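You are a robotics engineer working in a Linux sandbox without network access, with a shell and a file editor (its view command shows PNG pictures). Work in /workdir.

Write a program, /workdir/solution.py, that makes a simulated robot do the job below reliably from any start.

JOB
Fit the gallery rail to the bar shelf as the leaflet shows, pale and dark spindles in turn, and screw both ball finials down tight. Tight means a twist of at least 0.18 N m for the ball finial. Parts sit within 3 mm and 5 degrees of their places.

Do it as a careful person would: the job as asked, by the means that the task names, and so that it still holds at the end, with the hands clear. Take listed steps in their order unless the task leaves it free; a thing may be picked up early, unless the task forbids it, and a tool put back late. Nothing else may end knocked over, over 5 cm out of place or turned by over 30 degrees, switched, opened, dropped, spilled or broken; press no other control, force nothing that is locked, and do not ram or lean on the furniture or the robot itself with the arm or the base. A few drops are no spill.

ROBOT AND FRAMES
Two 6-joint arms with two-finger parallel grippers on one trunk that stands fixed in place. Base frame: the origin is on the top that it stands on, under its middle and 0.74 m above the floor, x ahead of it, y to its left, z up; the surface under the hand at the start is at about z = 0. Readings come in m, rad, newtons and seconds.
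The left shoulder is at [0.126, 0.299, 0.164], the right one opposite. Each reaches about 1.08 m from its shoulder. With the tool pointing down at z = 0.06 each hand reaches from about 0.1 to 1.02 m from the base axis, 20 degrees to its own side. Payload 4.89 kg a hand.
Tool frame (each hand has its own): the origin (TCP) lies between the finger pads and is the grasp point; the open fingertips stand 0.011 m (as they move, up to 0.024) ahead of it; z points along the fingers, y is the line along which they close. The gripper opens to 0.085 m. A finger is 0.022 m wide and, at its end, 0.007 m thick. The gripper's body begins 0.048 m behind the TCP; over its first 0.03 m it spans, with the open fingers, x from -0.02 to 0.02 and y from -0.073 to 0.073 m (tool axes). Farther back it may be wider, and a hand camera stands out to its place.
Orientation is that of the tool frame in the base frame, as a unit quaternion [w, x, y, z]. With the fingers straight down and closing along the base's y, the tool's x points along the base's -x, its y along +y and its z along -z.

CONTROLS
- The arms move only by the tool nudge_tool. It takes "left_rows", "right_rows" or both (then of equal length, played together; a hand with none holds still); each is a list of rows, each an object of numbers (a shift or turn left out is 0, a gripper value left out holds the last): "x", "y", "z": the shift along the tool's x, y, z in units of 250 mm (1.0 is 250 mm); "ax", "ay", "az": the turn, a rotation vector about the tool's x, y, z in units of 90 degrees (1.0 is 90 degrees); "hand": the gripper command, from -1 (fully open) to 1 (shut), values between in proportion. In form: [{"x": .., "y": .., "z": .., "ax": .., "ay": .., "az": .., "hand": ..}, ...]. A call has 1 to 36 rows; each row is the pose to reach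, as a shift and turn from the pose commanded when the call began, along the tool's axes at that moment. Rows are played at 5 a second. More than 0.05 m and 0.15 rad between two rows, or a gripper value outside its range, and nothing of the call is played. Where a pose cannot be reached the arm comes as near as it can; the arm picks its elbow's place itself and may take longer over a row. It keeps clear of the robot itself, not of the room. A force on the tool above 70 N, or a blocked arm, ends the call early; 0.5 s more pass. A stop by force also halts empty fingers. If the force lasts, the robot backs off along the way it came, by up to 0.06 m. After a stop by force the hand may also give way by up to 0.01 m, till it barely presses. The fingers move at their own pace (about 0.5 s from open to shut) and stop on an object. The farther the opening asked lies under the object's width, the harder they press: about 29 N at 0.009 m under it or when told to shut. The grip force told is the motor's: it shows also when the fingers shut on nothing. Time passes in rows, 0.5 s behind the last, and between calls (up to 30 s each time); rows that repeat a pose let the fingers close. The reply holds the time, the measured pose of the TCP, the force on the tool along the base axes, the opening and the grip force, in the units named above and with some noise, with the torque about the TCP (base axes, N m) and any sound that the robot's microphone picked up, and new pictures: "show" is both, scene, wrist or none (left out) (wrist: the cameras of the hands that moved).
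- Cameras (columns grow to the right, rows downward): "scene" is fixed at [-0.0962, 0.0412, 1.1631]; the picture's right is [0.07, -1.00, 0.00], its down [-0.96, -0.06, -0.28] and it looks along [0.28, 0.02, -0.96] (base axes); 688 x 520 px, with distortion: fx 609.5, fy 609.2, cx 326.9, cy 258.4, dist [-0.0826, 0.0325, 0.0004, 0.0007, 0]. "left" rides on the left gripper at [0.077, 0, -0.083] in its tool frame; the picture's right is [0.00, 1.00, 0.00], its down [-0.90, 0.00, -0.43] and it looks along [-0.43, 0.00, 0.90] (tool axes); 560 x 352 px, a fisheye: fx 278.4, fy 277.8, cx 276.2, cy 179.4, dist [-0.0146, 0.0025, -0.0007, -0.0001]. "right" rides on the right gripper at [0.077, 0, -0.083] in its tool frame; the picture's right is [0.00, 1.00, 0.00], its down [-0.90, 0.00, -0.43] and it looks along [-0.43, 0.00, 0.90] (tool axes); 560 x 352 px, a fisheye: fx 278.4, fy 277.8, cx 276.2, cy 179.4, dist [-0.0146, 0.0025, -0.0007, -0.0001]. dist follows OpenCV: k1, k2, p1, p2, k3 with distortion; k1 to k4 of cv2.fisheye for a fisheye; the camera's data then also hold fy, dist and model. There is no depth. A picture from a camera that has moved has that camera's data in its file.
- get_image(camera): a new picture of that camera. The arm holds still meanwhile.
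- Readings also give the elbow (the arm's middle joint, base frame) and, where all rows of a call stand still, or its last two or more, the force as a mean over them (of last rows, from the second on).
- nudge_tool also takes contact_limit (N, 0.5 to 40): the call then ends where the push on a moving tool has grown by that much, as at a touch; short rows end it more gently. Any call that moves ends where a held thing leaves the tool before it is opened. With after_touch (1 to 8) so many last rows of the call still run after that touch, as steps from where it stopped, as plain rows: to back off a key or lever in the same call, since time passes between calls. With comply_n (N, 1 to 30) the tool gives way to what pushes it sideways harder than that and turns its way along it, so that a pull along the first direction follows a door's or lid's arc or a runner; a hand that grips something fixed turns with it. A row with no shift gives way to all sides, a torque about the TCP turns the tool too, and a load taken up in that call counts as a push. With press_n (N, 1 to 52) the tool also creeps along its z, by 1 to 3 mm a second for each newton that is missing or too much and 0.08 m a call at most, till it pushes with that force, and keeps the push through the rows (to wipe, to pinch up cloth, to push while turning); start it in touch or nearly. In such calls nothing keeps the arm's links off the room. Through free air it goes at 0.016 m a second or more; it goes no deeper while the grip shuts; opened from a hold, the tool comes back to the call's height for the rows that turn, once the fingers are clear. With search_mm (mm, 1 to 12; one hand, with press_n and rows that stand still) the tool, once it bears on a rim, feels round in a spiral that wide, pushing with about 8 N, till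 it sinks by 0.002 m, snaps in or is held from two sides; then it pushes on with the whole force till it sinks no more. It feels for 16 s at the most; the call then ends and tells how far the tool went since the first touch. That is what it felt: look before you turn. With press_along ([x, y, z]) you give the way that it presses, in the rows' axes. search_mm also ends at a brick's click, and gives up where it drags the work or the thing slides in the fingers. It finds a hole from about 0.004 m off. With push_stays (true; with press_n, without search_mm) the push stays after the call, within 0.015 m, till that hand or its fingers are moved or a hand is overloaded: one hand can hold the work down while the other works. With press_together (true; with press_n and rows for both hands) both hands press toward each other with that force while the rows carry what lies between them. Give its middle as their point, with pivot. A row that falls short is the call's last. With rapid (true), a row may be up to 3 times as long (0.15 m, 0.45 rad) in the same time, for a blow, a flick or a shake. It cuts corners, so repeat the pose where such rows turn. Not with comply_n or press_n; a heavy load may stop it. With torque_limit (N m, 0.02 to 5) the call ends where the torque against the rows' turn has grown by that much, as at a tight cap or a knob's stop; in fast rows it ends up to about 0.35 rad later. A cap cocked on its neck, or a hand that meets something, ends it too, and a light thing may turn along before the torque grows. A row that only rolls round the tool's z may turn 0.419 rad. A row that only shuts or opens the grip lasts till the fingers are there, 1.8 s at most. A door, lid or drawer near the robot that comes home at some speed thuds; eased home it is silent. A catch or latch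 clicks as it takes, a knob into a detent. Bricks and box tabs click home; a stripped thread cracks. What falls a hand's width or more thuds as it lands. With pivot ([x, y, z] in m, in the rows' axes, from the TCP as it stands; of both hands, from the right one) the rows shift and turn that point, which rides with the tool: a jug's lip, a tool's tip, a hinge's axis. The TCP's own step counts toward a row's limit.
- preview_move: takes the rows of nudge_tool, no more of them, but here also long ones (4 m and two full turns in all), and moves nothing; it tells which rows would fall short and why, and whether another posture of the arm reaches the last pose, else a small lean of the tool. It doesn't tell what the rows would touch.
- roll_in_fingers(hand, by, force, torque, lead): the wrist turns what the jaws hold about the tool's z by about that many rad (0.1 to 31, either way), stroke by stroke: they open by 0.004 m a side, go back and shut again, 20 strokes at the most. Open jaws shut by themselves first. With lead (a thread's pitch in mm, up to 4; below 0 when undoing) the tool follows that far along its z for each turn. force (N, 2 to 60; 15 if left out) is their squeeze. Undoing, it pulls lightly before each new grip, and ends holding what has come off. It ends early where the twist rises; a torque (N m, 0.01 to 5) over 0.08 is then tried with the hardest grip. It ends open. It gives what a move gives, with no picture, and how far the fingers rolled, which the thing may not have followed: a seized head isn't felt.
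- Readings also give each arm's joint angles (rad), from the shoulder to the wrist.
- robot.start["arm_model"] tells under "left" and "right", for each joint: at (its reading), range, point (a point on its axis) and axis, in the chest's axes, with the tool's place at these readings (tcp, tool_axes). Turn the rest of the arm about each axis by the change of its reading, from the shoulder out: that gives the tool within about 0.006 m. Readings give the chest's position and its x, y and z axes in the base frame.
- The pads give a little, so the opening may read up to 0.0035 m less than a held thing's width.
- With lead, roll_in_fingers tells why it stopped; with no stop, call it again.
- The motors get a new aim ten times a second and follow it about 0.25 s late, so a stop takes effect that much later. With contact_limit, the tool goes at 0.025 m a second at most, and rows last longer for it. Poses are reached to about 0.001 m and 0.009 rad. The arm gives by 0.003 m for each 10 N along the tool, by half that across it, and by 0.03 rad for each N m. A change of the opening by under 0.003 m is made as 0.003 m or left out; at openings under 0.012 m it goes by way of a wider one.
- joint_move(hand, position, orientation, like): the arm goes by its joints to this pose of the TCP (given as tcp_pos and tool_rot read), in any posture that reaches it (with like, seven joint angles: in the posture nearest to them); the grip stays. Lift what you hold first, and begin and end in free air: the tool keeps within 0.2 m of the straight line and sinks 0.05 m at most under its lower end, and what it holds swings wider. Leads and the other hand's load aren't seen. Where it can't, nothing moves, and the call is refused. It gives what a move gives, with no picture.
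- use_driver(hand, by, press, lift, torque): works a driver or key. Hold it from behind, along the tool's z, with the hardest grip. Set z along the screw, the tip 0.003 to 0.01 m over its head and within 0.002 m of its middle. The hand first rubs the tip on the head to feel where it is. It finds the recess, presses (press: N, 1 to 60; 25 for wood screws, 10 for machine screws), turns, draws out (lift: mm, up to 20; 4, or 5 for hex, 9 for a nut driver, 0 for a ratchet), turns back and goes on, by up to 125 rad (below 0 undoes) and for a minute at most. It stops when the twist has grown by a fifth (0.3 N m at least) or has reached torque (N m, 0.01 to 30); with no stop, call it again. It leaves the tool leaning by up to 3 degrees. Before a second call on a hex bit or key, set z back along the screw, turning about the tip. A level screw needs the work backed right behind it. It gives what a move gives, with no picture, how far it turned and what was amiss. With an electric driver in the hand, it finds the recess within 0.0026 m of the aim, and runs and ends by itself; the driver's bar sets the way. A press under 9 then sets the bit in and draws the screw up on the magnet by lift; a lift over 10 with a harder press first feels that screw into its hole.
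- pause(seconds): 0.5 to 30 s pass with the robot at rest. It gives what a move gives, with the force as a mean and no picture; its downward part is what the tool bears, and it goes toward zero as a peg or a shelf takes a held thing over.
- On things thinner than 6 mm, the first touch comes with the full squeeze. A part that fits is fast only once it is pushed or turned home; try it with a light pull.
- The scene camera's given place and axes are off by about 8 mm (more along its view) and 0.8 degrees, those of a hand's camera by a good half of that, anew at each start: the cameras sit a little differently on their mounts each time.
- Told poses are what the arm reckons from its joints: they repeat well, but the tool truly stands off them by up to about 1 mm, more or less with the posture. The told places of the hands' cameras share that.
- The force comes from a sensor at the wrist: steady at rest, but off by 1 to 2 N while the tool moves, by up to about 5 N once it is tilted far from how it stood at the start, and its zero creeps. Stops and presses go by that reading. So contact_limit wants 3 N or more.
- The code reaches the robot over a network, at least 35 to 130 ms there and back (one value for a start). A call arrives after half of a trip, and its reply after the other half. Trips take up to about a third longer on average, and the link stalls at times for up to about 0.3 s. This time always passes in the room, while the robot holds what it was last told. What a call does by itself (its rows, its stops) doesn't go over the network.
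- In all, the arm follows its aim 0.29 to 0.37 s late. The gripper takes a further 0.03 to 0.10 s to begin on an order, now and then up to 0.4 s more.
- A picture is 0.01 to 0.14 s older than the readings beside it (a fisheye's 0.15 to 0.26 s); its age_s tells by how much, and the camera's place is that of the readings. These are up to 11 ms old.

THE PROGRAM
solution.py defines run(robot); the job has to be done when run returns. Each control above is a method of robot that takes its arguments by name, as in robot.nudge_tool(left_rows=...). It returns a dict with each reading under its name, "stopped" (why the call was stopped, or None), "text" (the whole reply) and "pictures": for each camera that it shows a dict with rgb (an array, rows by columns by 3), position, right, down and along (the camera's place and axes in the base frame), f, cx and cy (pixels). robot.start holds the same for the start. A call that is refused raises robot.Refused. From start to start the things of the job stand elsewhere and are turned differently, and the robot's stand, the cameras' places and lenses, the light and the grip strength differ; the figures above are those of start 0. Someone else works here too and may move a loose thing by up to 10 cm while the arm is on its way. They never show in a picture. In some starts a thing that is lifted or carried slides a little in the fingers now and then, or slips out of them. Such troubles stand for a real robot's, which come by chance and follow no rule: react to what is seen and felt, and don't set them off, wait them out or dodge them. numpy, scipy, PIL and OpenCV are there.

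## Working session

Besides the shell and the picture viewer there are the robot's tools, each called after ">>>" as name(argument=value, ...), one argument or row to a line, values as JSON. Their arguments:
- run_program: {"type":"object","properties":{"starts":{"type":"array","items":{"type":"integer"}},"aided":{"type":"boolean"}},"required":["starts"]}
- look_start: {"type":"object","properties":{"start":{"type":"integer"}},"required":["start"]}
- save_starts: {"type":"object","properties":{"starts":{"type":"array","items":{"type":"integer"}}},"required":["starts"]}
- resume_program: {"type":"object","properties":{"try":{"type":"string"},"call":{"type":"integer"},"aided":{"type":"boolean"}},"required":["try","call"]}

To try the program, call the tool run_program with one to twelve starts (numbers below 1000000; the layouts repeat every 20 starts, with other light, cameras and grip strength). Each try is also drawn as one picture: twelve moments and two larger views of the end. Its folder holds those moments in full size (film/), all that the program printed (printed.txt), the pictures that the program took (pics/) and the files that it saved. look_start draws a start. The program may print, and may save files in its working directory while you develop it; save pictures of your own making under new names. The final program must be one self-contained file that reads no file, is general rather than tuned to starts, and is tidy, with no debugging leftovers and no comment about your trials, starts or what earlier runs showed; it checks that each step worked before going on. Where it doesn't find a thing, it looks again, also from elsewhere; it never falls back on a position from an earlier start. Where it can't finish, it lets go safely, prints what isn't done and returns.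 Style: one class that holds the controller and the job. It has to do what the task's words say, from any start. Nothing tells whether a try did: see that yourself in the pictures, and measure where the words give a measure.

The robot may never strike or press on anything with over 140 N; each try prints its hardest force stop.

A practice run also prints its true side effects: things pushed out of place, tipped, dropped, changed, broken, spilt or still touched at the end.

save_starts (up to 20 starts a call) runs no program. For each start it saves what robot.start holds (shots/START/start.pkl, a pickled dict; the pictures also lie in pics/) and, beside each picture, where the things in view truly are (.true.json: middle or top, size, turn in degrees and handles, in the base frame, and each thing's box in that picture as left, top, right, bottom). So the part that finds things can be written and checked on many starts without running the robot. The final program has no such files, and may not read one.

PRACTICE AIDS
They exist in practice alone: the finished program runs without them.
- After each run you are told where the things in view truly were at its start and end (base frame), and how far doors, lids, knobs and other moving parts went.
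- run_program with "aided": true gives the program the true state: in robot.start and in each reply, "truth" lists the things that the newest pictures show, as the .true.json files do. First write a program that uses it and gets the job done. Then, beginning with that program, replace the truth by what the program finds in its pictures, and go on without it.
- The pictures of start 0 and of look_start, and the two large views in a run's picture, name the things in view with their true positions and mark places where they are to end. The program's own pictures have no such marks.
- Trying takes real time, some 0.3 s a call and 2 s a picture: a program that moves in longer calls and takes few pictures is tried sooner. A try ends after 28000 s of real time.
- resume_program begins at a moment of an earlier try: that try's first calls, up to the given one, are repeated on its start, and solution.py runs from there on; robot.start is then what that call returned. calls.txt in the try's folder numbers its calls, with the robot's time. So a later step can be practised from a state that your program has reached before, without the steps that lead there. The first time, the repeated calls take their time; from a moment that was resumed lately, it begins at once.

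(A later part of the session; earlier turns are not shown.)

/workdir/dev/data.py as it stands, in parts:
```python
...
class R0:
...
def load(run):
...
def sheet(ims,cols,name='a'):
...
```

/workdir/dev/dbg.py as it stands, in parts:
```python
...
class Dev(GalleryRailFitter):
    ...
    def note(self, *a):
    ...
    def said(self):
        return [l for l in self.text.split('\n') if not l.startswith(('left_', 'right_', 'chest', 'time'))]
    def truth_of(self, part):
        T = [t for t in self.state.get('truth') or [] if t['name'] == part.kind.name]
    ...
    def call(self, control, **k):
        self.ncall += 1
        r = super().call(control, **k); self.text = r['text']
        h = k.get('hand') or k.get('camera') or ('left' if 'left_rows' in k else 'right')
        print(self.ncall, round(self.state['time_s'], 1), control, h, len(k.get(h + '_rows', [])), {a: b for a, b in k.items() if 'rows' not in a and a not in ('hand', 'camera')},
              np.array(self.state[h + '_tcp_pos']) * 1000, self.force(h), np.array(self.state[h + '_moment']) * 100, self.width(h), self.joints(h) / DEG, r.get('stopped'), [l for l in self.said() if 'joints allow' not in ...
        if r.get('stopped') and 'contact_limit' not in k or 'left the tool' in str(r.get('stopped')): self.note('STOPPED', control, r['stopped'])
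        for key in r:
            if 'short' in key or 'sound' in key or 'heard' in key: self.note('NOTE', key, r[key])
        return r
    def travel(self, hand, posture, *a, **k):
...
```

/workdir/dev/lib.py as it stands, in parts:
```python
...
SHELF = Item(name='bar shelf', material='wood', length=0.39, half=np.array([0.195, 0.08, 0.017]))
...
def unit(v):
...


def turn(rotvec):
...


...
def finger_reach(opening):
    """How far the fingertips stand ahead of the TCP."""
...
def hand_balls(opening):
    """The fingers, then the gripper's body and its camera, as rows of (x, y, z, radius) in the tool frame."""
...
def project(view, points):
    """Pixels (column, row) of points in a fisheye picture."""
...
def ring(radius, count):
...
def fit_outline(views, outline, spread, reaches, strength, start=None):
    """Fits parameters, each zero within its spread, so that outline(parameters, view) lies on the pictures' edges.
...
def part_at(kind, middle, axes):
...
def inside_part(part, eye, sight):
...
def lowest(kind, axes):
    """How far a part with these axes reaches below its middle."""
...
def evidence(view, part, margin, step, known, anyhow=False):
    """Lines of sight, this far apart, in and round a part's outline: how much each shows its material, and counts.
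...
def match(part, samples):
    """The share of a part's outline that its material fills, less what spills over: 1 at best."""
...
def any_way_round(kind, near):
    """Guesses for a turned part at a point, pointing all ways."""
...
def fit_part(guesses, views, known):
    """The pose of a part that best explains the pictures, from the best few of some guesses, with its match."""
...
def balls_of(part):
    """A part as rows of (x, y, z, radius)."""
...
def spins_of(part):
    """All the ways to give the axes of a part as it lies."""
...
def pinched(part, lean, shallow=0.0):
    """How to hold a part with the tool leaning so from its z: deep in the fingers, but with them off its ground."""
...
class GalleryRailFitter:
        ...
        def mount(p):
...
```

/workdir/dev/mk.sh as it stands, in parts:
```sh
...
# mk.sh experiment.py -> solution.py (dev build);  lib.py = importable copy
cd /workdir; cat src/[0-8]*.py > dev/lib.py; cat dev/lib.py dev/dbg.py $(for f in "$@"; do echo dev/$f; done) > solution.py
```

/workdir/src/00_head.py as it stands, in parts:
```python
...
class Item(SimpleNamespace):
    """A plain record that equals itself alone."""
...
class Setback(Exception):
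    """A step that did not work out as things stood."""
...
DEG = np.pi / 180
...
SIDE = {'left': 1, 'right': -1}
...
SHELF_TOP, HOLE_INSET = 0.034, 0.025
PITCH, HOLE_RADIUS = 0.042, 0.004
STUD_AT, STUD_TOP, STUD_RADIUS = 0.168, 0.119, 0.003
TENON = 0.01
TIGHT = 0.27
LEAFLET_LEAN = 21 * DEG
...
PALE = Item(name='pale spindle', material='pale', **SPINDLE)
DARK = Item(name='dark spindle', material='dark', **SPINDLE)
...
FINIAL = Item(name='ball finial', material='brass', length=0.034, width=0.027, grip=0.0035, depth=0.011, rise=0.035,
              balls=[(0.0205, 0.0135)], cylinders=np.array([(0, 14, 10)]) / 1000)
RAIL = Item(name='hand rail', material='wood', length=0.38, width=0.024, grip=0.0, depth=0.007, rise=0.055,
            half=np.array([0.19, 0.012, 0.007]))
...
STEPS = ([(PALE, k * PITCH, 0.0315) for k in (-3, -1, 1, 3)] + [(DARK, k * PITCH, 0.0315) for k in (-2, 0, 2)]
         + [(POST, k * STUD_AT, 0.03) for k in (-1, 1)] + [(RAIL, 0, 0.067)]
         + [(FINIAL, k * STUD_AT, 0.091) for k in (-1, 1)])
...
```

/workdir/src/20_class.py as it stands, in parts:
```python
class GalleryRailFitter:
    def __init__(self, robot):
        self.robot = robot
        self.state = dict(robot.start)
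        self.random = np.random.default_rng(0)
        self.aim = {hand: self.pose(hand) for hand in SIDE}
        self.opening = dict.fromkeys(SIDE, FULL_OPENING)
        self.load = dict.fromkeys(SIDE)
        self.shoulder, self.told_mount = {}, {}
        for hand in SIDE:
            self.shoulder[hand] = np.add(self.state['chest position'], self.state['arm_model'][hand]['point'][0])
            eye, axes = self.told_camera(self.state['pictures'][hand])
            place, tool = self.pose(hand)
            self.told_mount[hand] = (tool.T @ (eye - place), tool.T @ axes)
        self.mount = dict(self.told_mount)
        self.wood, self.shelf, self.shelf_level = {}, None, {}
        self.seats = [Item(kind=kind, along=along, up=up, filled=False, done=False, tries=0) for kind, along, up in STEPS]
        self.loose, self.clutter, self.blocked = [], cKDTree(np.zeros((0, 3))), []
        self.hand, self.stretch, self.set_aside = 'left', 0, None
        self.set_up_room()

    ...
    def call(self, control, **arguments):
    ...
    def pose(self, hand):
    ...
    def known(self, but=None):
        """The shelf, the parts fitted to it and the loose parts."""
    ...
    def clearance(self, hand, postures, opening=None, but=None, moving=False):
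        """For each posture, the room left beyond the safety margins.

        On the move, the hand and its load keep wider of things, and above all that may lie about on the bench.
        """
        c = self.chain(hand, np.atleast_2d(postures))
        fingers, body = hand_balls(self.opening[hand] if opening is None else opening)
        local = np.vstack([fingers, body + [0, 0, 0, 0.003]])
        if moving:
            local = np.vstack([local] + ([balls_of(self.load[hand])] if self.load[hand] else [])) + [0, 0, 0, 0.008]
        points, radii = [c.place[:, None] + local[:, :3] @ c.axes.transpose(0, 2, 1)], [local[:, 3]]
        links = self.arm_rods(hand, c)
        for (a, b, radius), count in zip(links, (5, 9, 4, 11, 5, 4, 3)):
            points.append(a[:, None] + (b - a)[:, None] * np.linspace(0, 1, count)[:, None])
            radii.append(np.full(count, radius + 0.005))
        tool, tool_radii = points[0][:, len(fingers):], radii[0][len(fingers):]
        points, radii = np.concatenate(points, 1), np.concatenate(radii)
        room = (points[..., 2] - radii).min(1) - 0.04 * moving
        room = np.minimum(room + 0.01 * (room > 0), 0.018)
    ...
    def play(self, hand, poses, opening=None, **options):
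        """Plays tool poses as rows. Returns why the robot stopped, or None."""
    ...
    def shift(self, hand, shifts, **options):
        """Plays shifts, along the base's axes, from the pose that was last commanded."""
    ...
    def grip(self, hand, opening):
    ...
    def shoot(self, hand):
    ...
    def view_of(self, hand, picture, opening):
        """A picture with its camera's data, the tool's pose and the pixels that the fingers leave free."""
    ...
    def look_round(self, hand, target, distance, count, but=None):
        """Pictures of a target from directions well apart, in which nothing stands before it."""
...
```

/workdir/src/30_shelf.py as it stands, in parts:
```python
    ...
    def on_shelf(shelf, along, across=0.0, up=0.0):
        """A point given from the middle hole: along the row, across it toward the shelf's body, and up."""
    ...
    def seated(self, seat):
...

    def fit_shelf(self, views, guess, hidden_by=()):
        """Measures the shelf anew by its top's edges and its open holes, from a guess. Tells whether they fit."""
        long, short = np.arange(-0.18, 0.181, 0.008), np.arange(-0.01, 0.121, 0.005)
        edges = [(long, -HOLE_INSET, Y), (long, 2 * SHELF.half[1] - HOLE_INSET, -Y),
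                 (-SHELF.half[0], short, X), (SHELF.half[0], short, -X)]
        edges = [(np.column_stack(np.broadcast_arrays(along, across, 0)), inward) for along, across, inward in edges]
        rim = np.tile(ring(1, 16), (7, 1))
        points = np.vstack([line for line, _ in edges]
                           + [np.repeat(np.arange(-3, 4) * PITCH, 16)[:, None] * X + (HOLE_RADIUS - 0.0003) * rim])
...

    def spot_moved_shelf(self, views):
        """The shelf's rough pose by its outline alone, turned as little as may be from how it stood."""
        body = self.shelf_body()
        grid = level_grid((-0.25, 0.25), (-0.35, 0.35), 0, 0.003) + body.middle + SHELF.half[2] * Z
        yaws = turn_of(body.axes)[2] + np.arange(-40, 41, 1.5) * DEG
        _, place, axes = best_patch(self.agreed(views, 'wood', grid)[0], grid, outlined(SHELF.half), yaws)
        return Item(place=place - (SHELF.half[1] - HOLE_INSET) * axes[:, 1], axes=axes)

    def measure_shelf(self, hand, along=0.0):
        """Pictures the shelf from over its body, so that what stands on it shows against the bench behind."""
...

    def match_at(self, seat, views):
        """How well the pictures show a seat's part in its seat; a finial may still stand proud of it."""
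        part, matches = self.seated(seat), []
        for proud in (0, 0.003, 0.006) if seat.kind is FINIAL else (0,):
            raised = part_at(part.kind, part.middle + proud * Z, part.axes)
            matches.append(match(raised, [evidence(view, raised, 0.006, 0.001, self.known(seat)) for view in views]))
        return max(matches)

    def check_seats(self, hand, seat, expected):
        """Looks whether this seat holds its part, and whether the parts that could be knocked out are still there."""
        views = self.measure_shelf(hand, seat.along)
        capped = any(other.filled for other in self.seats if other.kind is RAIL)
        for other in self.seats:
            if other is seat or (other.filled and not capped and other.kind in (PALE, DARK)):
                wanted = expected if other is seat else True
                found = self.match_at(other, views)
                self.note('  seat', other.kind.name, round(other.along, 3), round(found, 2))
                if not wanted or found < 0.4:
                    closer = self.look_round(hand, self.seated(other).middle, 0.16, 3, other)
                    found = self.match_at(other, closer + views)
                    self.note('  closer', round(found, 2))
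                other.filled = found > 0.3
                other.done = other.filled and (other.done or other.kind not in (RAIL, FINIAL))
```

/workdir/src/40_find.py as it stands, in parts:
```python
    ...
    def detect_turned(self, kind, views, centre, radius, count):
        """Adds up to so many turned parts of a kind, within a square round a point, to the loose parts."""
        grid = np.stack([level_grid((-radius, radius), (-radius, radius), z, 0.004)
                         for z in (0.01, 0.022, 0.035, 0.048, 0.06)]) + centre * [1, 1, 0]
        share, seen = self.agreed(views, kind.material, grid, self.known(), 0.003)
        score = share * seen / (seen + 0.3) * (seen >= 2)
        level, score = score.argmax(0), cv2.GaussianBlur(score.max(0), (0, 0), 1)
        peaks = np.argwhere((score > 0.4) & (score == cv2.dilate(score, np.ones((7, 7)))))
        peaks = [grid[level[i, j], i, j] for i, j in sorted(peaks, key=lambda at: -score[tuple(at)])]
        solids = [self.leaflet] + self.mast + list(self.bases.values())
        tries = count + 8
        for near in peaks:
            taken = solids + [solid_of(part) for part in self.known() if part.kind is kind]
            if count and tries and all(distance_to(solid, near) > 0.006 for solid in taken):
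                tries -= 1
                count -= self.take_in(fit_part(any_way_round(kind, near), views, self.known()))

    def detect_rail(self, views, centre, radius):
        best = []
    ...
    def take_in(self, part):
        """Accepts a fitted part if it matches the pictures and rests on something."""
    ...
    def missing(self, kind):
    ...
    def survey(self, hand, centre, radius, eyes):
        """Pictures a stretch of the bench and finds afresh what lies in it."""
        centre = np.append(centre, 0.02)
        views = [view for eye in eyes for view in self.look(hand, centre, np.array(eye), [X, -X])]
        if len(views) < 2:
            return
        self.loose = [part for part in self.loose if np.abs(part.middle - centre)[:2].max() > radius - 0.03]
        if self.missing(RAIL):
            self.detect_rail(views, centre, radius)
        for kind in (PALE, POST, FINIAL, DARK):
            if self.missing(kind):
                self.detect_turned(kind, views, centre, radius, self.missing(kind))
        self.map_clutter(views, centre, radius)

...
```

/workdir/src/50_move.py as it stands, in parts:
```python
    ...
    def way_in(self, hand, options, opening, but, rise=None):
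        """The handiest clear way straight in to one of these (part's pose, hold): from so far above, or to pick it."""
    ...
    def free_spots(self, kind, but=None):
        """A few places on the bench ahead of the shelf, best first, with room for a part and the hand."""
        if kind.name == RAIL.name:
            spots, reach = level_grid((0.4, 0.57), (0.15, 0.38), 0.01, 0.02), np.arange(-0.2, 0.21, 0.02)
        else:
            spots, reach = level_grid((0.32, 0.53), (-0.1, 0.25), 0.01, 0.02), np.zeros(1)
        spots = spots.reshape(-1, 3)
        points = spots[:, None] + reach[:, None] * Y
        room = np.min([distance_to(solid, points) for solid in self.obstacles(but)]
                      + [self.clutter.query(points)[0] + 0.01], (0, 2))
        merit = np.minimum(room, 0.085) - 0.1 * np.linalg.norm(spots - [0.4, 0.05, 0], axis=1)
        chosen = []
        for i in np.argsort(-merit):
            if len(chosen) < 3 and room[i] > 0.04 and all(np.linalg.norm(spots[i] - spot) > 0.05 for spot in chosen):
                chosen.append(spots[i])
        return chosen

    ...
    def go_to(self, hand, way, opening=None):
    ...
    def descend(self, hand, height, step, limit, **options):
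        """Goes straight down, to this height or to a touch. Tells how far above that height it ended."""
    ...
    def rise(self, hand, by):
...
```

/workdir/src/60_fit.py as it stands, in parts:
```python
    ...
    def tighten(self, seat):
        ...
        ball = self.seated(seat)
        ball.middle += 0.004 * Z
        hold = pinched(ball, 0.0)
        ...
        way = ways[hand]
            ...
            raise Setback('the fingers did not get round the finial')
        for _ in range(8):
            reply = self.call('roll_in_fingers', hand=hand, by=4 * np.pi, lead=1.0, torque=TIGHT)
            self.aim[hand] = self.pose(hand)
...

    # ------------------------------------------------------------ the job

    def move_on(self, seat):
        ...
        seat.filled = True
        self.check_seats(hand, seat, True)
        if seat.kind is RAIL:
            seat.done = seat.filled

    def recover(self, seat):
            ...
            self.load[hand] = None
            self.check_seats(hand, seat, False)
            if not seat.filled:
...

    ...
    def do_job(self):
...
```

```bash
cd /workdir && sed -n '98,101p' runs/022_start9/allcalls.txt | cut -c1-330; grep -A12 "^\[18[0-9].*STEP dark\|^\[19[0-9].*STEP dark" runs/022_start9/log.txt | cut -c1-150 | head -20; cd dev; cat > t2.py <<'E'
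from data import *
D=pickle.load(open('/workdir/runs/022_start13/shots.pkl','rb')); S=D['shots']
f=GalleryRailFitter(R0(D['start']))
ims=[]
for i in (115,116,117,126,127,128):
    p=S[i]; f.mount[p['hand']]=p['mount']; v=f.view_of(p['hand'],p,p['opening']); im=v.rgb.copy()
    n,m,a=p['known'][0]
    for t in np.linspace(-1,1,30):
        for q in ([t,1,1],[t,-1,1],[1,t,1],[-1,t,1]):
            cv2.circle(im,project(v,m+a@(SHELF.half*q)).round().astype(int),1,(0,255,255),-1)
    ims.append(im)
sheet(ims,3)
E
python t2.py
```

```text
98 221.0 nudge_tool right 21 {} [200.  432.6 137.6] [0.3 0.7 0.6] [-10.   3.   9.] 0.0325 [ 64.8  52.4  47.8 102.5  65.2 -85.1] None []
99 221.0 get_image right 0 {} [200.  432.6 137.6] [0.3 0.7 0.6] [-10.   3.   9.] 0.0325 [ 64.8  52.4  47.8 102.5  65.2 -85.1] None []
100 224.1 nudge_tool right 12 {'contact_limit': 5} [191.5 437.8  88.4] [0.7 0.8 1. ] [-13.   6.  10.] 0.0325 [ 65.5  54.9  50.6 108.1  65.2 -84.3] None ["right hand out of reach, approached as far as the arm can: row 11 (row 11: the arm would meet the robot's body; short by 0.004 m and 0.0 rad)"]
101 225.9 nudge_tool right 5 {} [202.1 433.6 136.5] [0.9 1.3 0.6] [-18.  10.   8.] 0.0325 [ 64.7  52.7  47.5 102.4  65.2 -85.1] None []
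[191 407 #52] STEP dark spindle -0.0 1
[204 434 #58]   found hand rail [380.3 409.6  24.1] t1 m0.87 err[-0.7 -2.4  3.1] tilt 0
[204 434 #58]   found dark spindle [253.  487.4  52.5] t0 m0.73 err[ 0.   0.4 -0.5] tilt 0
[204 434 #58]   found dark spindle [219.5 395.9  29.4] t93 m0.64 err[-0.5 -1.1 -0.6] tilt 92
[204 434 #58] SETBACK the dark spindle was not where it had been
[204 434 #58] STEP dark spindle -0.0 2
[211 450 #61]   found dark spindle [253.1 487.3  51.8] t0 m0.68 err[ 0.1  0.3 -1.2] tilt 0
[211 450 #61] move right lean -12 open 32 cost 0.2/0.4 to seat [150.3  92.   65.8] t0
[213 458 #62]   still 0.69
[215 463 #62]   gripped 0.0143 [0.6 0.2 1.6] [ 1.9  0.3 -0.5]
[218 472 #63] shelf 0.93 [-0.5  0.4  0. ] 0.03
[219 474 #63]   lined up [ 0.1  0.2 32. ] 0.3
[220 477 #63]   sank [11.9  0.2  8.8] [-0.3 -1.5  0.2]
```

View /workdir/v/a.png

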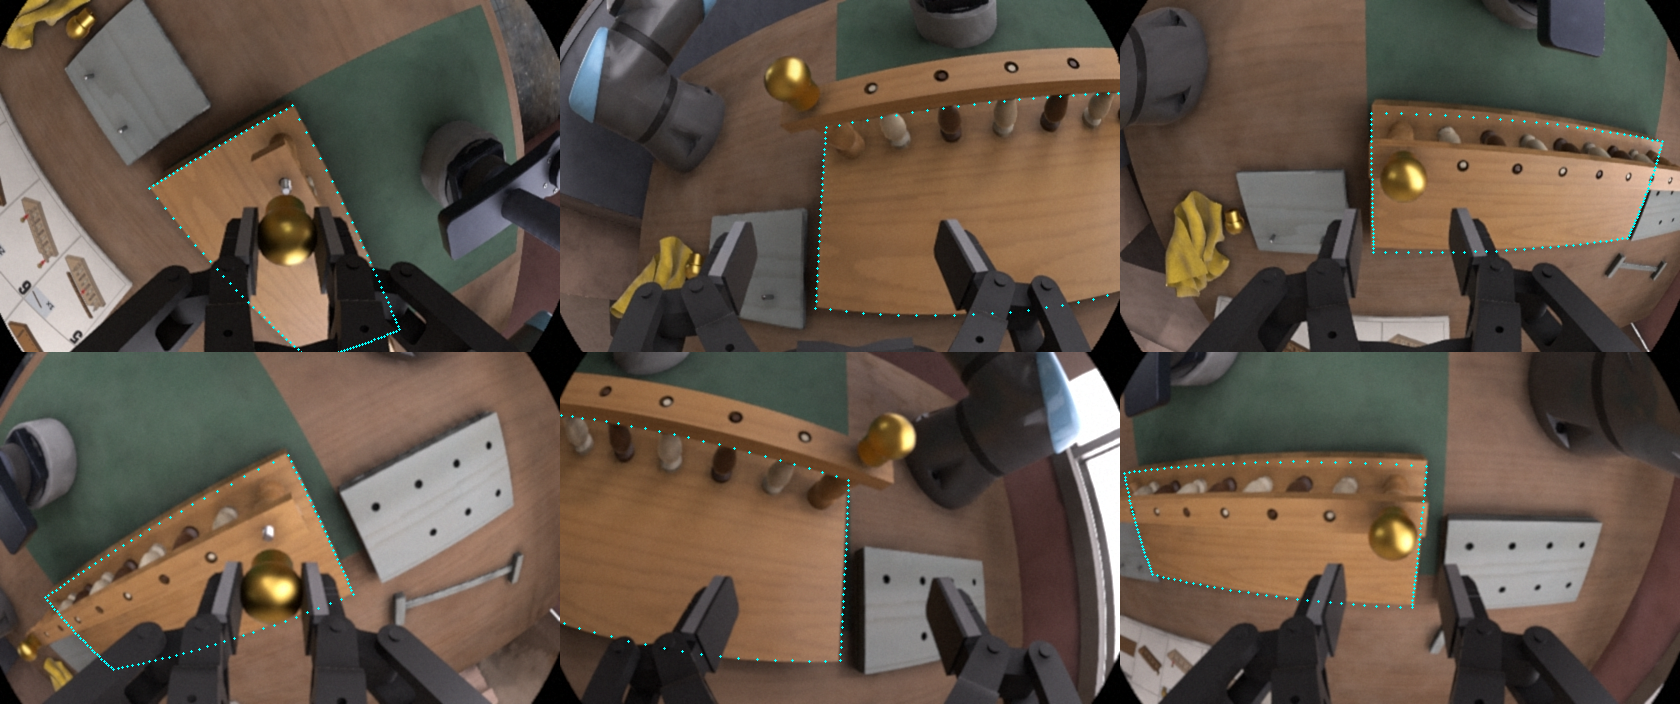

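```bash
cd /workdir && sed -n '/STEP pale spindle -0.126 1/,/STEP dark spindle -0.0 1/p' runs/022_start9/log.txt | grep -v "hop\|seat pale" | cut -c1-130; awk '$1>=133 && $1<=138 || $1>=174 && $1<=181' runs/022_start9/allcalls.txt | cut -c1-230; cd dev; cat > t.py <<'E'
from data import *
import sys
run=glob.glob('/workdir/runs/%s*'%sys.argv[1])[0]
D=pickle.load(open(run+'/shots.pkl','rb')); S=D['shots']
ims=[]
for i in map(int,sys.argv[2:]):
    im=cv2.resize(S[i]['rgb'].astype(np.float32),None,fx=.7,fy=.7,interpolation=cv2.INTER_AREA)
    cv2.putText(im,str(i),(5,20),0,.7,(255,255,0),2); ims.append(im)
sheet(ims,3)
E
python t.py 022_start9 43 47 49 50 52 53
```

```text
[126 274 #40] STEP pale spindle -0.126 1
[132 290 #43]   found pale spindle [190.  489.6  52.2] t0 m0.92 err[ 0.  -0.4 -0.8] tilt 0
[132 290 #43] move right lean -25 open 32 cost 0.4/0.8 to seat [146.1 217.6  65.8] t0
[135 299 #44]   still 0.64
[137 304 #44]   gripped 0.0143 [1.1 2.3 2.3] [-0.8  0.3 -1.3]
[140 308 #45] shelf 0.96 [-0.3  0.5  0. ] -0.01
[142 311 #45]   lined up [-0.3 -0.2 32.3] 0.3
[143 315 #45]   sank [11.5  0.8  9.2] [0.4 0.9 1.9]
[145 317 #45]   lined up [-0.2 -0.1 12.9] 0.3
[164 355 #45]   sank [-4.9  3.5 -0.3] [ 0.7 -0.4  5.9]
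[168 361 #46] shelf 0.99 [ 0.3 -0.3  0. ] -0.02
[168 361 #46] STEP dark spindle 0.084 1
[174 375 #49]   found dark spindle [252.7 387.6  52.1] t0 m0.68 err[-0.3 -0.4 -0.9] tilt 0
[174 375 #49] move right lean -0 open 32 cost 0.0/0.2 to seat [153.    7.9  65.8] t0
[176 377 #50]   still 0.53
[178 382 #50]   gripped 0.0143 [ 0.4 -0.5  0.5] [-0.9  0.9  0.5]
[181 387 #51] shelf 1.0 [-0.1  0.   0. ] -0.02
[183 390 #51]   lined up [-0.5  0.1 31.9] 0.2
[184 394 #51]   sank [11.5  0.3  9.3] [ 0.2 -0.9  1.2]
[185 395 #51]   lined up [-0.3  0.2 12.5] 0.3
[187 399 #51]   sank [0.1 0.5 0. ] [-0.4 -2.3  6.7]
[191 407 #52] shelf 0.98 [0.1 0.1 0. ] 0.01
[191 407 #52]   seat dark spindle 0.084 0.53
[191 407 #52] STEP dark spindle -0.0 1
133 298.2 nudge_tool right 36 {} [199.3 480.3 136.5] [1.6 1.2 0.5] [-17.  22.  14.] 0.0333 [ 66.7  57.4  40.4 107.3  66.9 -66.3] None []
134 299.2 nudge_tool right 1 {} [199.4 480.2 136.4] [1.8 1.1 0.8] [-17.  24.  15.] 0.0333 [ 66.6  57.4  40.4 107.3  66.9 -66.3] None []
135 299.2 get_image right 0 {} [199.4 480.2 136.4] [1.8 1.1 0.8] [-17.  24.  15.] 0.0333 [ 66.6  57.4  40.4 107.3  66.9 -66.3] None []
136 302.5 nudge_tool right 12 {'contact_limit': 5} [190.1 488.6  77.6] [0.8 0.3 1.7] [-12.   8.   8.] 0.0333 [ 67.4  60.9  42.5 113.1  67.1 -65.5] None []
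137 303.7 nudge_tool right 1 {} [190.2 489.   77.8] [1.1 2.3 2.3] [-5.  4. 10.] 0.0143 [ 67.4  60.8  42.6 113.4  67.  -65.5] None []
138 305.5 nudge_tool right 5 {} [190.1 488.7 137.6] [1.2 0.4 0.8] [-11.  15.  10.] 0.0143 [ 67.5  58.7  37.8 106.3  67.1 -65.5] None []
174 375.1 get_image right 0 {} [275.5 363.2 109.3] [-0.3 -0.9 -0.6] [13. -1. -1.] 0.0851 [ 63.6  55.5  40.4  86.1  85.1 122.9] None []
175 376.9 nudge_tool right 4 {} [251.6 388.1 139.9] [ 0.7  0.1 -0.1] [ 0. 11. -2.] 0.0319 [ 67.3  51.   46.3  97.4  89.8 127. ] None []
176 376.9 get_image right 0 {} [251.6 388.1 139.9] [ 0.7  0.1 -0.1] [ 0. 11. -2.] 0.0319 [ 67.3  51.   46.3  97.4  89.8 127. ] None []
177 380.4 nudge_tool right 13 {'contact_limit': 5} [251.8 388.5  79.7] [ 0.2 -0.5  0. ] [9. 4. 0.] 0.0319 [ 67.3  53.1  51.3 104.5  89.8 127. ] None []
178 381.8 nudge_tool right 1 {} [251.8 388.5  79.8] [ 0.4 -0.5  0.5] [ 6.  6. -1.] 0.0143 [ 67.3  53.1  51.3 104.5  89.8 127. ] None []
179 383.6 nudge_tool right 5 {} [251.6 388.1 139.1] [ 0.3 -0.5 -1. ] [ 6.  5. -2.] 0.0143 [ 67.3  51.   46.4  97.5  89.8 127. ] None []
180 387.4 nudge_tool right 15 {} [153.5   8.9 133.1] [ 0.2 -0.4 -0.2] [5. 5. 1.] 0.0143 [ 60.   -1.5 124.6 123.3  90.2 164.7] None []
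181 387.4 get_image right 0 {} [153.5   8.9 133.1] [ 0.2 -0.4 -0.2] [5. 5. 1.] 0.0143 [ 60.   -1.5 124.6 123.3  90.2 164.7] None []
```

View /workdir/v/a.png

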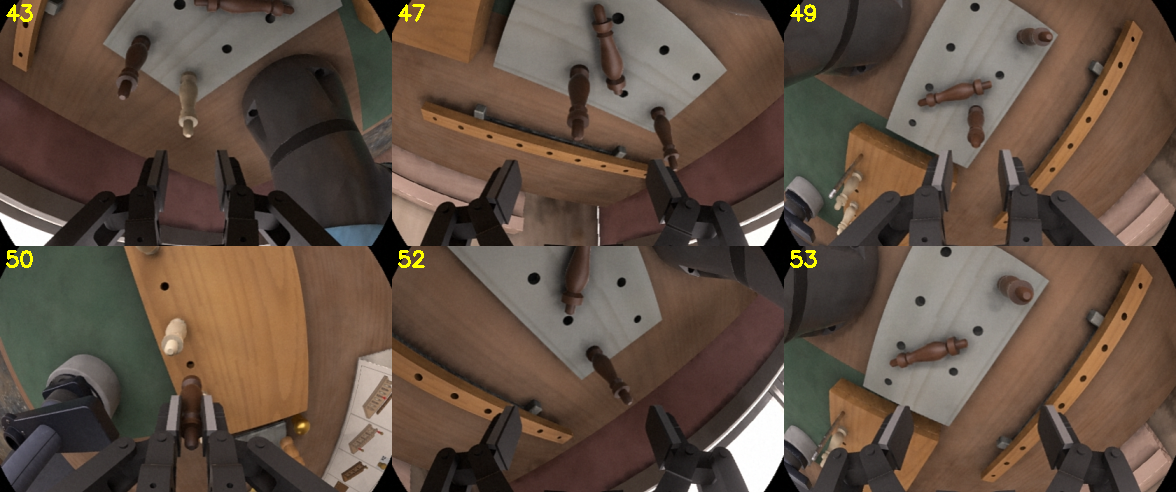

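```bash
cd /workdir && grep "found dark" runs/022_start9/log.txt | head -3 | cut -c1-100; python - <<'E'
import pickle
S=pickle.load(open('runs/022_start9/shots.pkl','rb'))['shots']
for i in range(30,44): print(i,S[i]['call'],[(t['centre'],t['tilt']) for t in S[i]['truth'] if t['name']=='dark spindle'])
E
awk '$1>=126 && $1<=132' runs/022_start9/allcalls.txt | cut -c1-260
```

```text
[42 100 #18]   found dark spindle [249.6 390.3  51.9] t0 m0.74 err[-0.4  0.3 -1.1] tilt 0
[42 100 #18]   found dark spindle [249.8 440.4  53.1] t0 m0.70 err[-0.2  0.4  0.1] tilt 0
[174 375 #49]   found dark spindle [252.7 387.6  52.1] t0 m0.68 err[-0.3 -0.4 -0.9] tilt 0
30 93 [([0.25, 0.49, 0.053], 0), ([0.25, 0.44, 0.053], 0), ([0.25, 0.39, 0.053], 0)]
31 95 [([0.25, 0.49, 0.053], 0), ([0.25, 0.44, 0.053], 0), ([0.25, 0.39, 0.053], 0)]
32 97 [([0.25, 0.49, 0.053], 0), ([0.25, 0.44, 0.053], 0), ([0.25, 0.39, 0.053], 0)]
33 99 [([0.25, 0.49, 0.053], 0), ([0.25, 0.44, 0.053], 0), ([0.25, 0.39, 0.053], 0)]
34 104 [([0.25, 0.49, 0.053], 0), ([0.25, 0.44, 0.053], 0), ([0.25, 0.39, 0.053], 0)]
35 106 [([0.25, 0.49, 0.053], 0), ([0.25, 0.44, 0.053], 0), ([0.25, 0.39, 0.053], 0)]
36 108 [([0.25, 0.49, 0.053], 0), ([0.25, 0.44, 0.053], 0), ([0.25, 0.39, 0.053], 0)]
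37 110 [([0.25, 0.49, 0.053], 0), ([0.25, 0.44, 0.053], 0), ([0.25, 0.39, 0.053], 0)]
38 115 [([0.25, 0.49, 0.053], 0), ([0.25, 0.44, 0.053], 0), ([0.25, 0.39, 0.053], 0)]
39 126 [([0.25, 0.49, 0.053], 0), ([0.25, 0.44, 0.053], 0), ([0.25, 0.39, 0.053], 0)]
40 128 [([0.25, 0.49, 0.053], 0), ([0.25, 0.44, 0.053], 0), ([0.25, 0.39, 0.053], 0)]
41 130 [([0.25, 0.49, 0.053], 0), ([0.25, 0.44, 0.053], 0), ([0.25, 0.39, 0.053], 0)]
42 132 [([0.25, 0.49, 0.053], 0), ([0.25, 0.44, 0.053], 0), ([0.25, 0.39, 0.053], 0)]
43 135 [([0.255, 0.488, 0.053], 3), ([0.22, 0.398, 0.03], 92), ([0.253, 0.389, 0.053], 0)]
126 274.3 get_image right 0 {} [150.  124.  169.9] [ 0.5 -0.3  0.5] [4. 9. 1.] 0.0848 [  59.4    9.9  106.8  114.5   74.2 -122.1] None []
127 277.6 nudge_tool right 11 {} [175.3 441.3 103.9] [2.  1.4 1.9] [-32.  17.  26.] 0.0848 [  65.1   48.3   69.5  138.    59.  -140.4] None []
128 277.6 get_image right 0 {} [175.3 441.3 103.9] [2.  1.4 1.9] [-32.  17.  26.] 0.0848 [  65.1   48.3   69.5  138.    59.  -140.4] None []
129 284.6 nudge_tool right 30 {} [221.6 491.9 116.3] [1.4 1.  1.6] [-25.  19.  16.] 0.0848 [ 66.7  55.2  51.6 128.4  71.2  14. ] None []
130 284.6 get_image right 0 {} [221.6 491.9 116.3] [1.4 1.  1.6] [-25.  19.  16.] 0.0848 [ 66.7  55.2  51.6 128.4  71.2  14. ] None []
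131 289.9 nudge_tool right 22 {} [228.1 449.5  97. ] [0.  0.1 1. ] [-2. -3.  3.] 0.0848 [ 63.8  68.1  20.8  80.9  65.7 124.8] None []
132 289.9 get_image right 0 {} [228.1 449.5  97. ] [0.  0.1 1. ] [-2. -3.  3.] 0.0848 [ 63.8  68.1  20.8  80.9  65.7 124.8] None []
```

```bash
cd /workdir
cat > dev/ed.py <<'E'
import sys
def sub(p,a,b,n=1):
    p='/workdir/src/'+p if '/' not in p else '/workdir/'+p
    s=open(p).read(); assert s.count(a)>=1,('missing',p,a); assert n==0 or s.count(a)==n,('count',s.count(a),a); open(p,'w').write(s.replace(a,b))
def between(p,a,b,new):
    p='/workdir/src/'+p if '/' not in p else '/workdir/'+p
    s=open(p).read(); i=s.index(a); j=s.index(b,i) if b else len(s); open(p,'w').write(s[:i]+new+s[j:])
E
cd dev && python - <<'E'
from ed import *
sub('20_class.py','''        fingers, body = hand_balls(self.opening[hand] if opening is None else opening)
''','''        opening = self.opening[hand] if opening is None else opening
        fingers, body = hand_balls(opening)
''')
sub('20_class.py','''            local = np.vstack([local] + ([balls_of(self.load[hand])] if self.load[hand] else [])) + [0, 0, 0, 0.008]
''','''            jaws = [(0, side * opening / 4, finger_reach(0) - 0.01, 0.011) for side in (-1, 0, 1)]
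            local = np.vstack([local, balls_of(self.load[hand]) if self.load[hand] else jaws]) + [0, 0, 0, 0.008]
''')
sub('20_class.py','''        On the move, the hand and its load keep wider of things, and above all that may lie about on the bench.
''','''        On the move, the hand and its load keep wider of things, take nothing between the open fingers, and stay above
        all that may lie about on the bench.
''')
sub('40_find.py','''within a square round a point, to the loose parts."""''','''within a square round a point, to the loose parts; tells if any."""''')
sub('40_find.py','''        tries = count + 8
''','''        tries, wanted = count + 8, count
''')
sub('40_find.py','''                count -= self.take_in(fit_part(any_way_round(kind, near), views, self.known()))
''','''                count -= self.take_in(fit_part(any_way_round(kind, near), views, self.known()))
        return count < wanted
''')
sub('40_find.py','''            if self.missing(kind):
                self.detect_turned(kind, views, centre, radius, self.missing(kind))
''','''            # Each part that is found makes those behind it easier to tell apart.
            while self.missing(kind) and self.detect_turned(kind, views, centre, radius, self.missing(kind)):
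                continue
''')
between('30_shelf.py','    def fit_shelf(','    def spot_moved_shelf','''    def capped(self):
        return any(seat.filled for seat in self.seats if seat.kind is RAIL)

    def fit_shelf(self, views, guess, hidden_by=()):
        """Measures the shelf anew by its top's edges and the row of holes, from a guess. Tells whether they fit."""
        long, short = np.arange(-0.18, 0.181, 0.008), np.arange(-0.01, 0.121, 0.005)
        edges = [(long, -HOLE_INSET, Y), (long, 2 * SHELF.half[1] - HOLE_INSET, -Y),
                 (-SHELF.half[0], short, X), (SHELF.half[0], short, -X)]
        edges = [(np.column_stack(np.broadcast_arrays(along, across, 0)), inward) for along, across, inward in edges]
        rim = np.tile(ring(1, 16), (7, 1))
        holes = np.repeat(np.arange(-3, 4) * PITCH, 16)[:, None] * X + (HOLE_RADIUS - 0.0003) * rim
        points = np.vstack([line for line, _ in edges] + [holes + RAIL_TOP * self.capped() * Z])
        toward_wood = np.vstack([np.tile(inward, (len(line), 1)) for line, inward in edges] + [rim])
        level = np.append(guess.place[:2], self.shelf_level[views[0].hand])

        def placed(p):
            return Item(place=level + np.append(p[:2], 0), axes=turn(p[2] * Z) @ guess.axes)

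        before, self.shelf = self.shelf, placed(np.zeros(3))
        weights, at = {}, self.on_shelf(self.shelf, *points.T)
        for view in views:
            # Where a side of the shelf shows as a narrow strip, its lower edge would be taken for the upper one.
            sight = unit(at - view.eye)
            side = (sight * (toward_wood @ guess.axes.T)).sum(1) * 2 * SHELF.half[2] / np.linalg.norm(at - view.eye, axis=1)
            weights[view] = (side < 0) | (side * view.focus[0] > 12) | (np.arange(len(at)) >= len(at) - len(holes))
            for part in self.known()[1:] + list(hidden_by):
                top = part.middle[2] + lowest(part.kind, -part.axes)
                weights[view] &= (inside_part(part, view.eye, sight) < -0.003) | (at[:, 2] > top - 0.002)

        def outline(p, view):
            return view, self.on_shelf(placed(p), *points.T), toward_wood @ placed(p).axes.T, weights[view]

        p, share = fit_outline(views, outline, np.array([0.005, 0.005, 0.03]), (6, 3, 1.5, 1.5), darker_inside)
        self.shelf = placed(p) if share > 0.65 else before
        self.note('shelf', round(share, 2), (placed(p).place - before.place) * 1000, round(p[2] / DEG, 2))
        return share > 0.65

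''')
sub('00_head.py','TENON = 0.01\n','TENON, RAIL_TOP = 0.01, 0.074\n')
between('30_shelf.py','    def match_at(',None,'''    def match_at(self, seat, views):
        """How well the pictures show a seat's part in its seat. A finial may still stand proud: that is noted."""
        part, matches = self.seated(seat), {}
        for proud in np.arange(-0.002, 0.0081, 0.001) if seat.kind is FINIAL else (0,):
            raised = part_at(part.kind, part.middle + proud * Z, part.axes)
            matches[proud] = match(raised, [evidence(view, raised, 0.006, 0.001, self.known(seat)) for view in views])
        seat.proud = max(matches, key=matches.get)
        return matches[seat.proud]

    def check_seats(self, hand, seat):
        """Looks whether this seat holds its part, and whether the spindles that could be knocked out are still there."""
        views = self.measure_shelf(hand, seat.along)
        for other in self.seats:
            if other is seat or (other.filled and not self.capped() and other.kind in (PALE, DARK)):
                found = self.match_at(other, views)
                self.note('  seat', other.kind.name, round(other.along, 3), round(found, 2), other.proud)
                if found < (0.4 if other is seat else 0.1):
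                    closer = self.look_round(hand, self.seated(other).middle, 0.18, 3, other)
                    found = self.match_at(other, closer + views) - 0.2
                    self.note('  closer', round(found + 0.2, 2))
                other.filled = found > 0.1
                other.done = other.filled and (other.done or other.kind is not FINIAL)
''')
sub('20_class.py',"filled=False, done=False, tries=0) for kind, along, up in STEPS]","filled=False, done=False, proud=0, tries=0)\n                      for kind, along, up in STEPS]")
sub('60_fit.py','''        self.check_seats(hand, seat, True)
        if seat.kind is RAIL:
            seat.done = seat.filled
''','''        self.check_seats(hand, seat)
''')
sub('60_fit.py','self.check_seats(hand, seat, False)','self.check_seats(hand, seat)')
sub('60_fit.py','ball.middle += 0.004 * Z','ball.middle += max(seat.proud, 0) * Z')
between('60_fit.py','        for _ in range(8):\n            reply','    # ------------------------------------------------------------ the job','''        stops = 0
        for _ in range(6):
            stops = stops + 1 if 'torque asked for' in self.roll(hand, 0.5 if stops else 2) else 0
            if stops == 2 or self.pose(hand)[0][2] < way.place[2] - seat.proud - 0.003:
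                break
        self.rise(hand, 0.05)
        self.check_seats(hand, seat)
        if stops < 2 or seat.proud > 0.0025:
            raise Setback('the finial did not come down tight')
        seat.done = seat.filled

    def roll(self, hand, turns):
        """Turns the finial on by so many turns at the most. Returns why it stopped."""
        stopped = self.call('roll_in_fingers', hand=hand, by=2 * np.pi * turns, lead=1.0, torque=TIGHT)['stopped']
        self.aim[hand] = self.pose(hand)
        self.note('  rolled', self.pose(hand)[0] * 1000, self.said())
        return stopped or ''

''')
sub('50_move.py','np.minimum(room, 0.085) - 0.1 * np.linalg.norm(spots - [0.4, 0.05, 0], axis=1)','np.minimum(room, 0.12) - 0.1 * np.linalg.norm(spots - [0.4, 0.1, 0], axis=1)')
sub('dev/dbg.py',"return [l for l in self.text.split('\\n') if not l.startswith(('left_', 'right_', 'chest', 'time'))]","return [l[:110] for l in self.text.split('\\n') if not l.startswith(('left_', 'right_', 'chest', 'time', 'stopped in')) and 'joints allow' not in l]")
sub('dev/dbg.py',"if r.get('stopped') and 'contact_limit' not in k or","if r.get('stopped') and 'contact_limit' not in k and 'search_mm' not in k and control != 'roll_in_fingers' or")
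sub('dev/dbg.py',"        for key in r:\n            if 'short' in key or 'sound' in key or 'heard' in key: self.note('NOTE', key, r[key])\n","        for l in self.said():\n            if 'out of reach' in l or 'sound' in l or 'heard' in l or 'thud' in l or 'crack' in l: self.note('NOTE', l)\n")
E
cd /workdir; cat > dev/job.py <<'E'
def experiment(d):
    d.do_job()
    d.note('END', [(s.kind.name[0], s.tries, s.done) for s in d.seats if s.tries > 1 or not s.done])
E
cat > dev/strip.py <<'E'
_job = experiment
def experiment(d):
    _job(d)
    if not all(s.done for s in d.seats) or not 0.15 < d.shelf.place[0] + 0.02: return
    for seat, sign in zip(d.seats[-2:], (-1, 1)):
        ball = d.seated(seat); hold = pinched(ball, 0.0)
        ways = {hand: d.way_in(hand, [(spun, hold) for spun in spins_of(ball)], FINIAL.width + 0.016, seat) for hand in SIDE}
        hand = min(SIDE, key=lambda hand: ways[hand].cost if ways[hand] else np.inf); way = ways[hand]
        d.go_to(hand, way, way.opening); d.fit_shelf([d.shoot(hand)], d.shelf)
        d.shift(hand, [np.round(d.seated(seat).middle - d.pose(hand)[0], 3) * [1, 1, 0]] * 2)
        d.descend(hand, way.place[2], 0.005, 5); d.grip(hand, 0.0)
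        out = []
        for k in range(20):
            p, a = d.aim[hand]; d.play(hand, [(p, a @ turn(sign * 1.5 * DEG * Z))] * 3)
            out.append(round(d.state[hand + '_moment'][2], 2))
        d.note('TWIST', sign, out)
        if sign > 0:
            for t in (.35, .45, .6, .8):
                d.call('roll_in_fingers', hand=hand, by=2, lead=1.0, torque=t); d.note('TRY', t, d.said()); d.aim[hand] = d.pose(hand)
        d.grip(hand, 0.045); d.rise(hand, 0.05)
E
dev/mk.sh job.py strip.py; cd dev; python mock.py 2>&1 | tail -3
```

```text
Stopped: the shelf was not found. Not done: pale spindle, pale spindle, pale spindle, pale spindle, dark spindle, dark spindle, dark spindle, end post, end post, hand rail, ball finial, ball finial.
```

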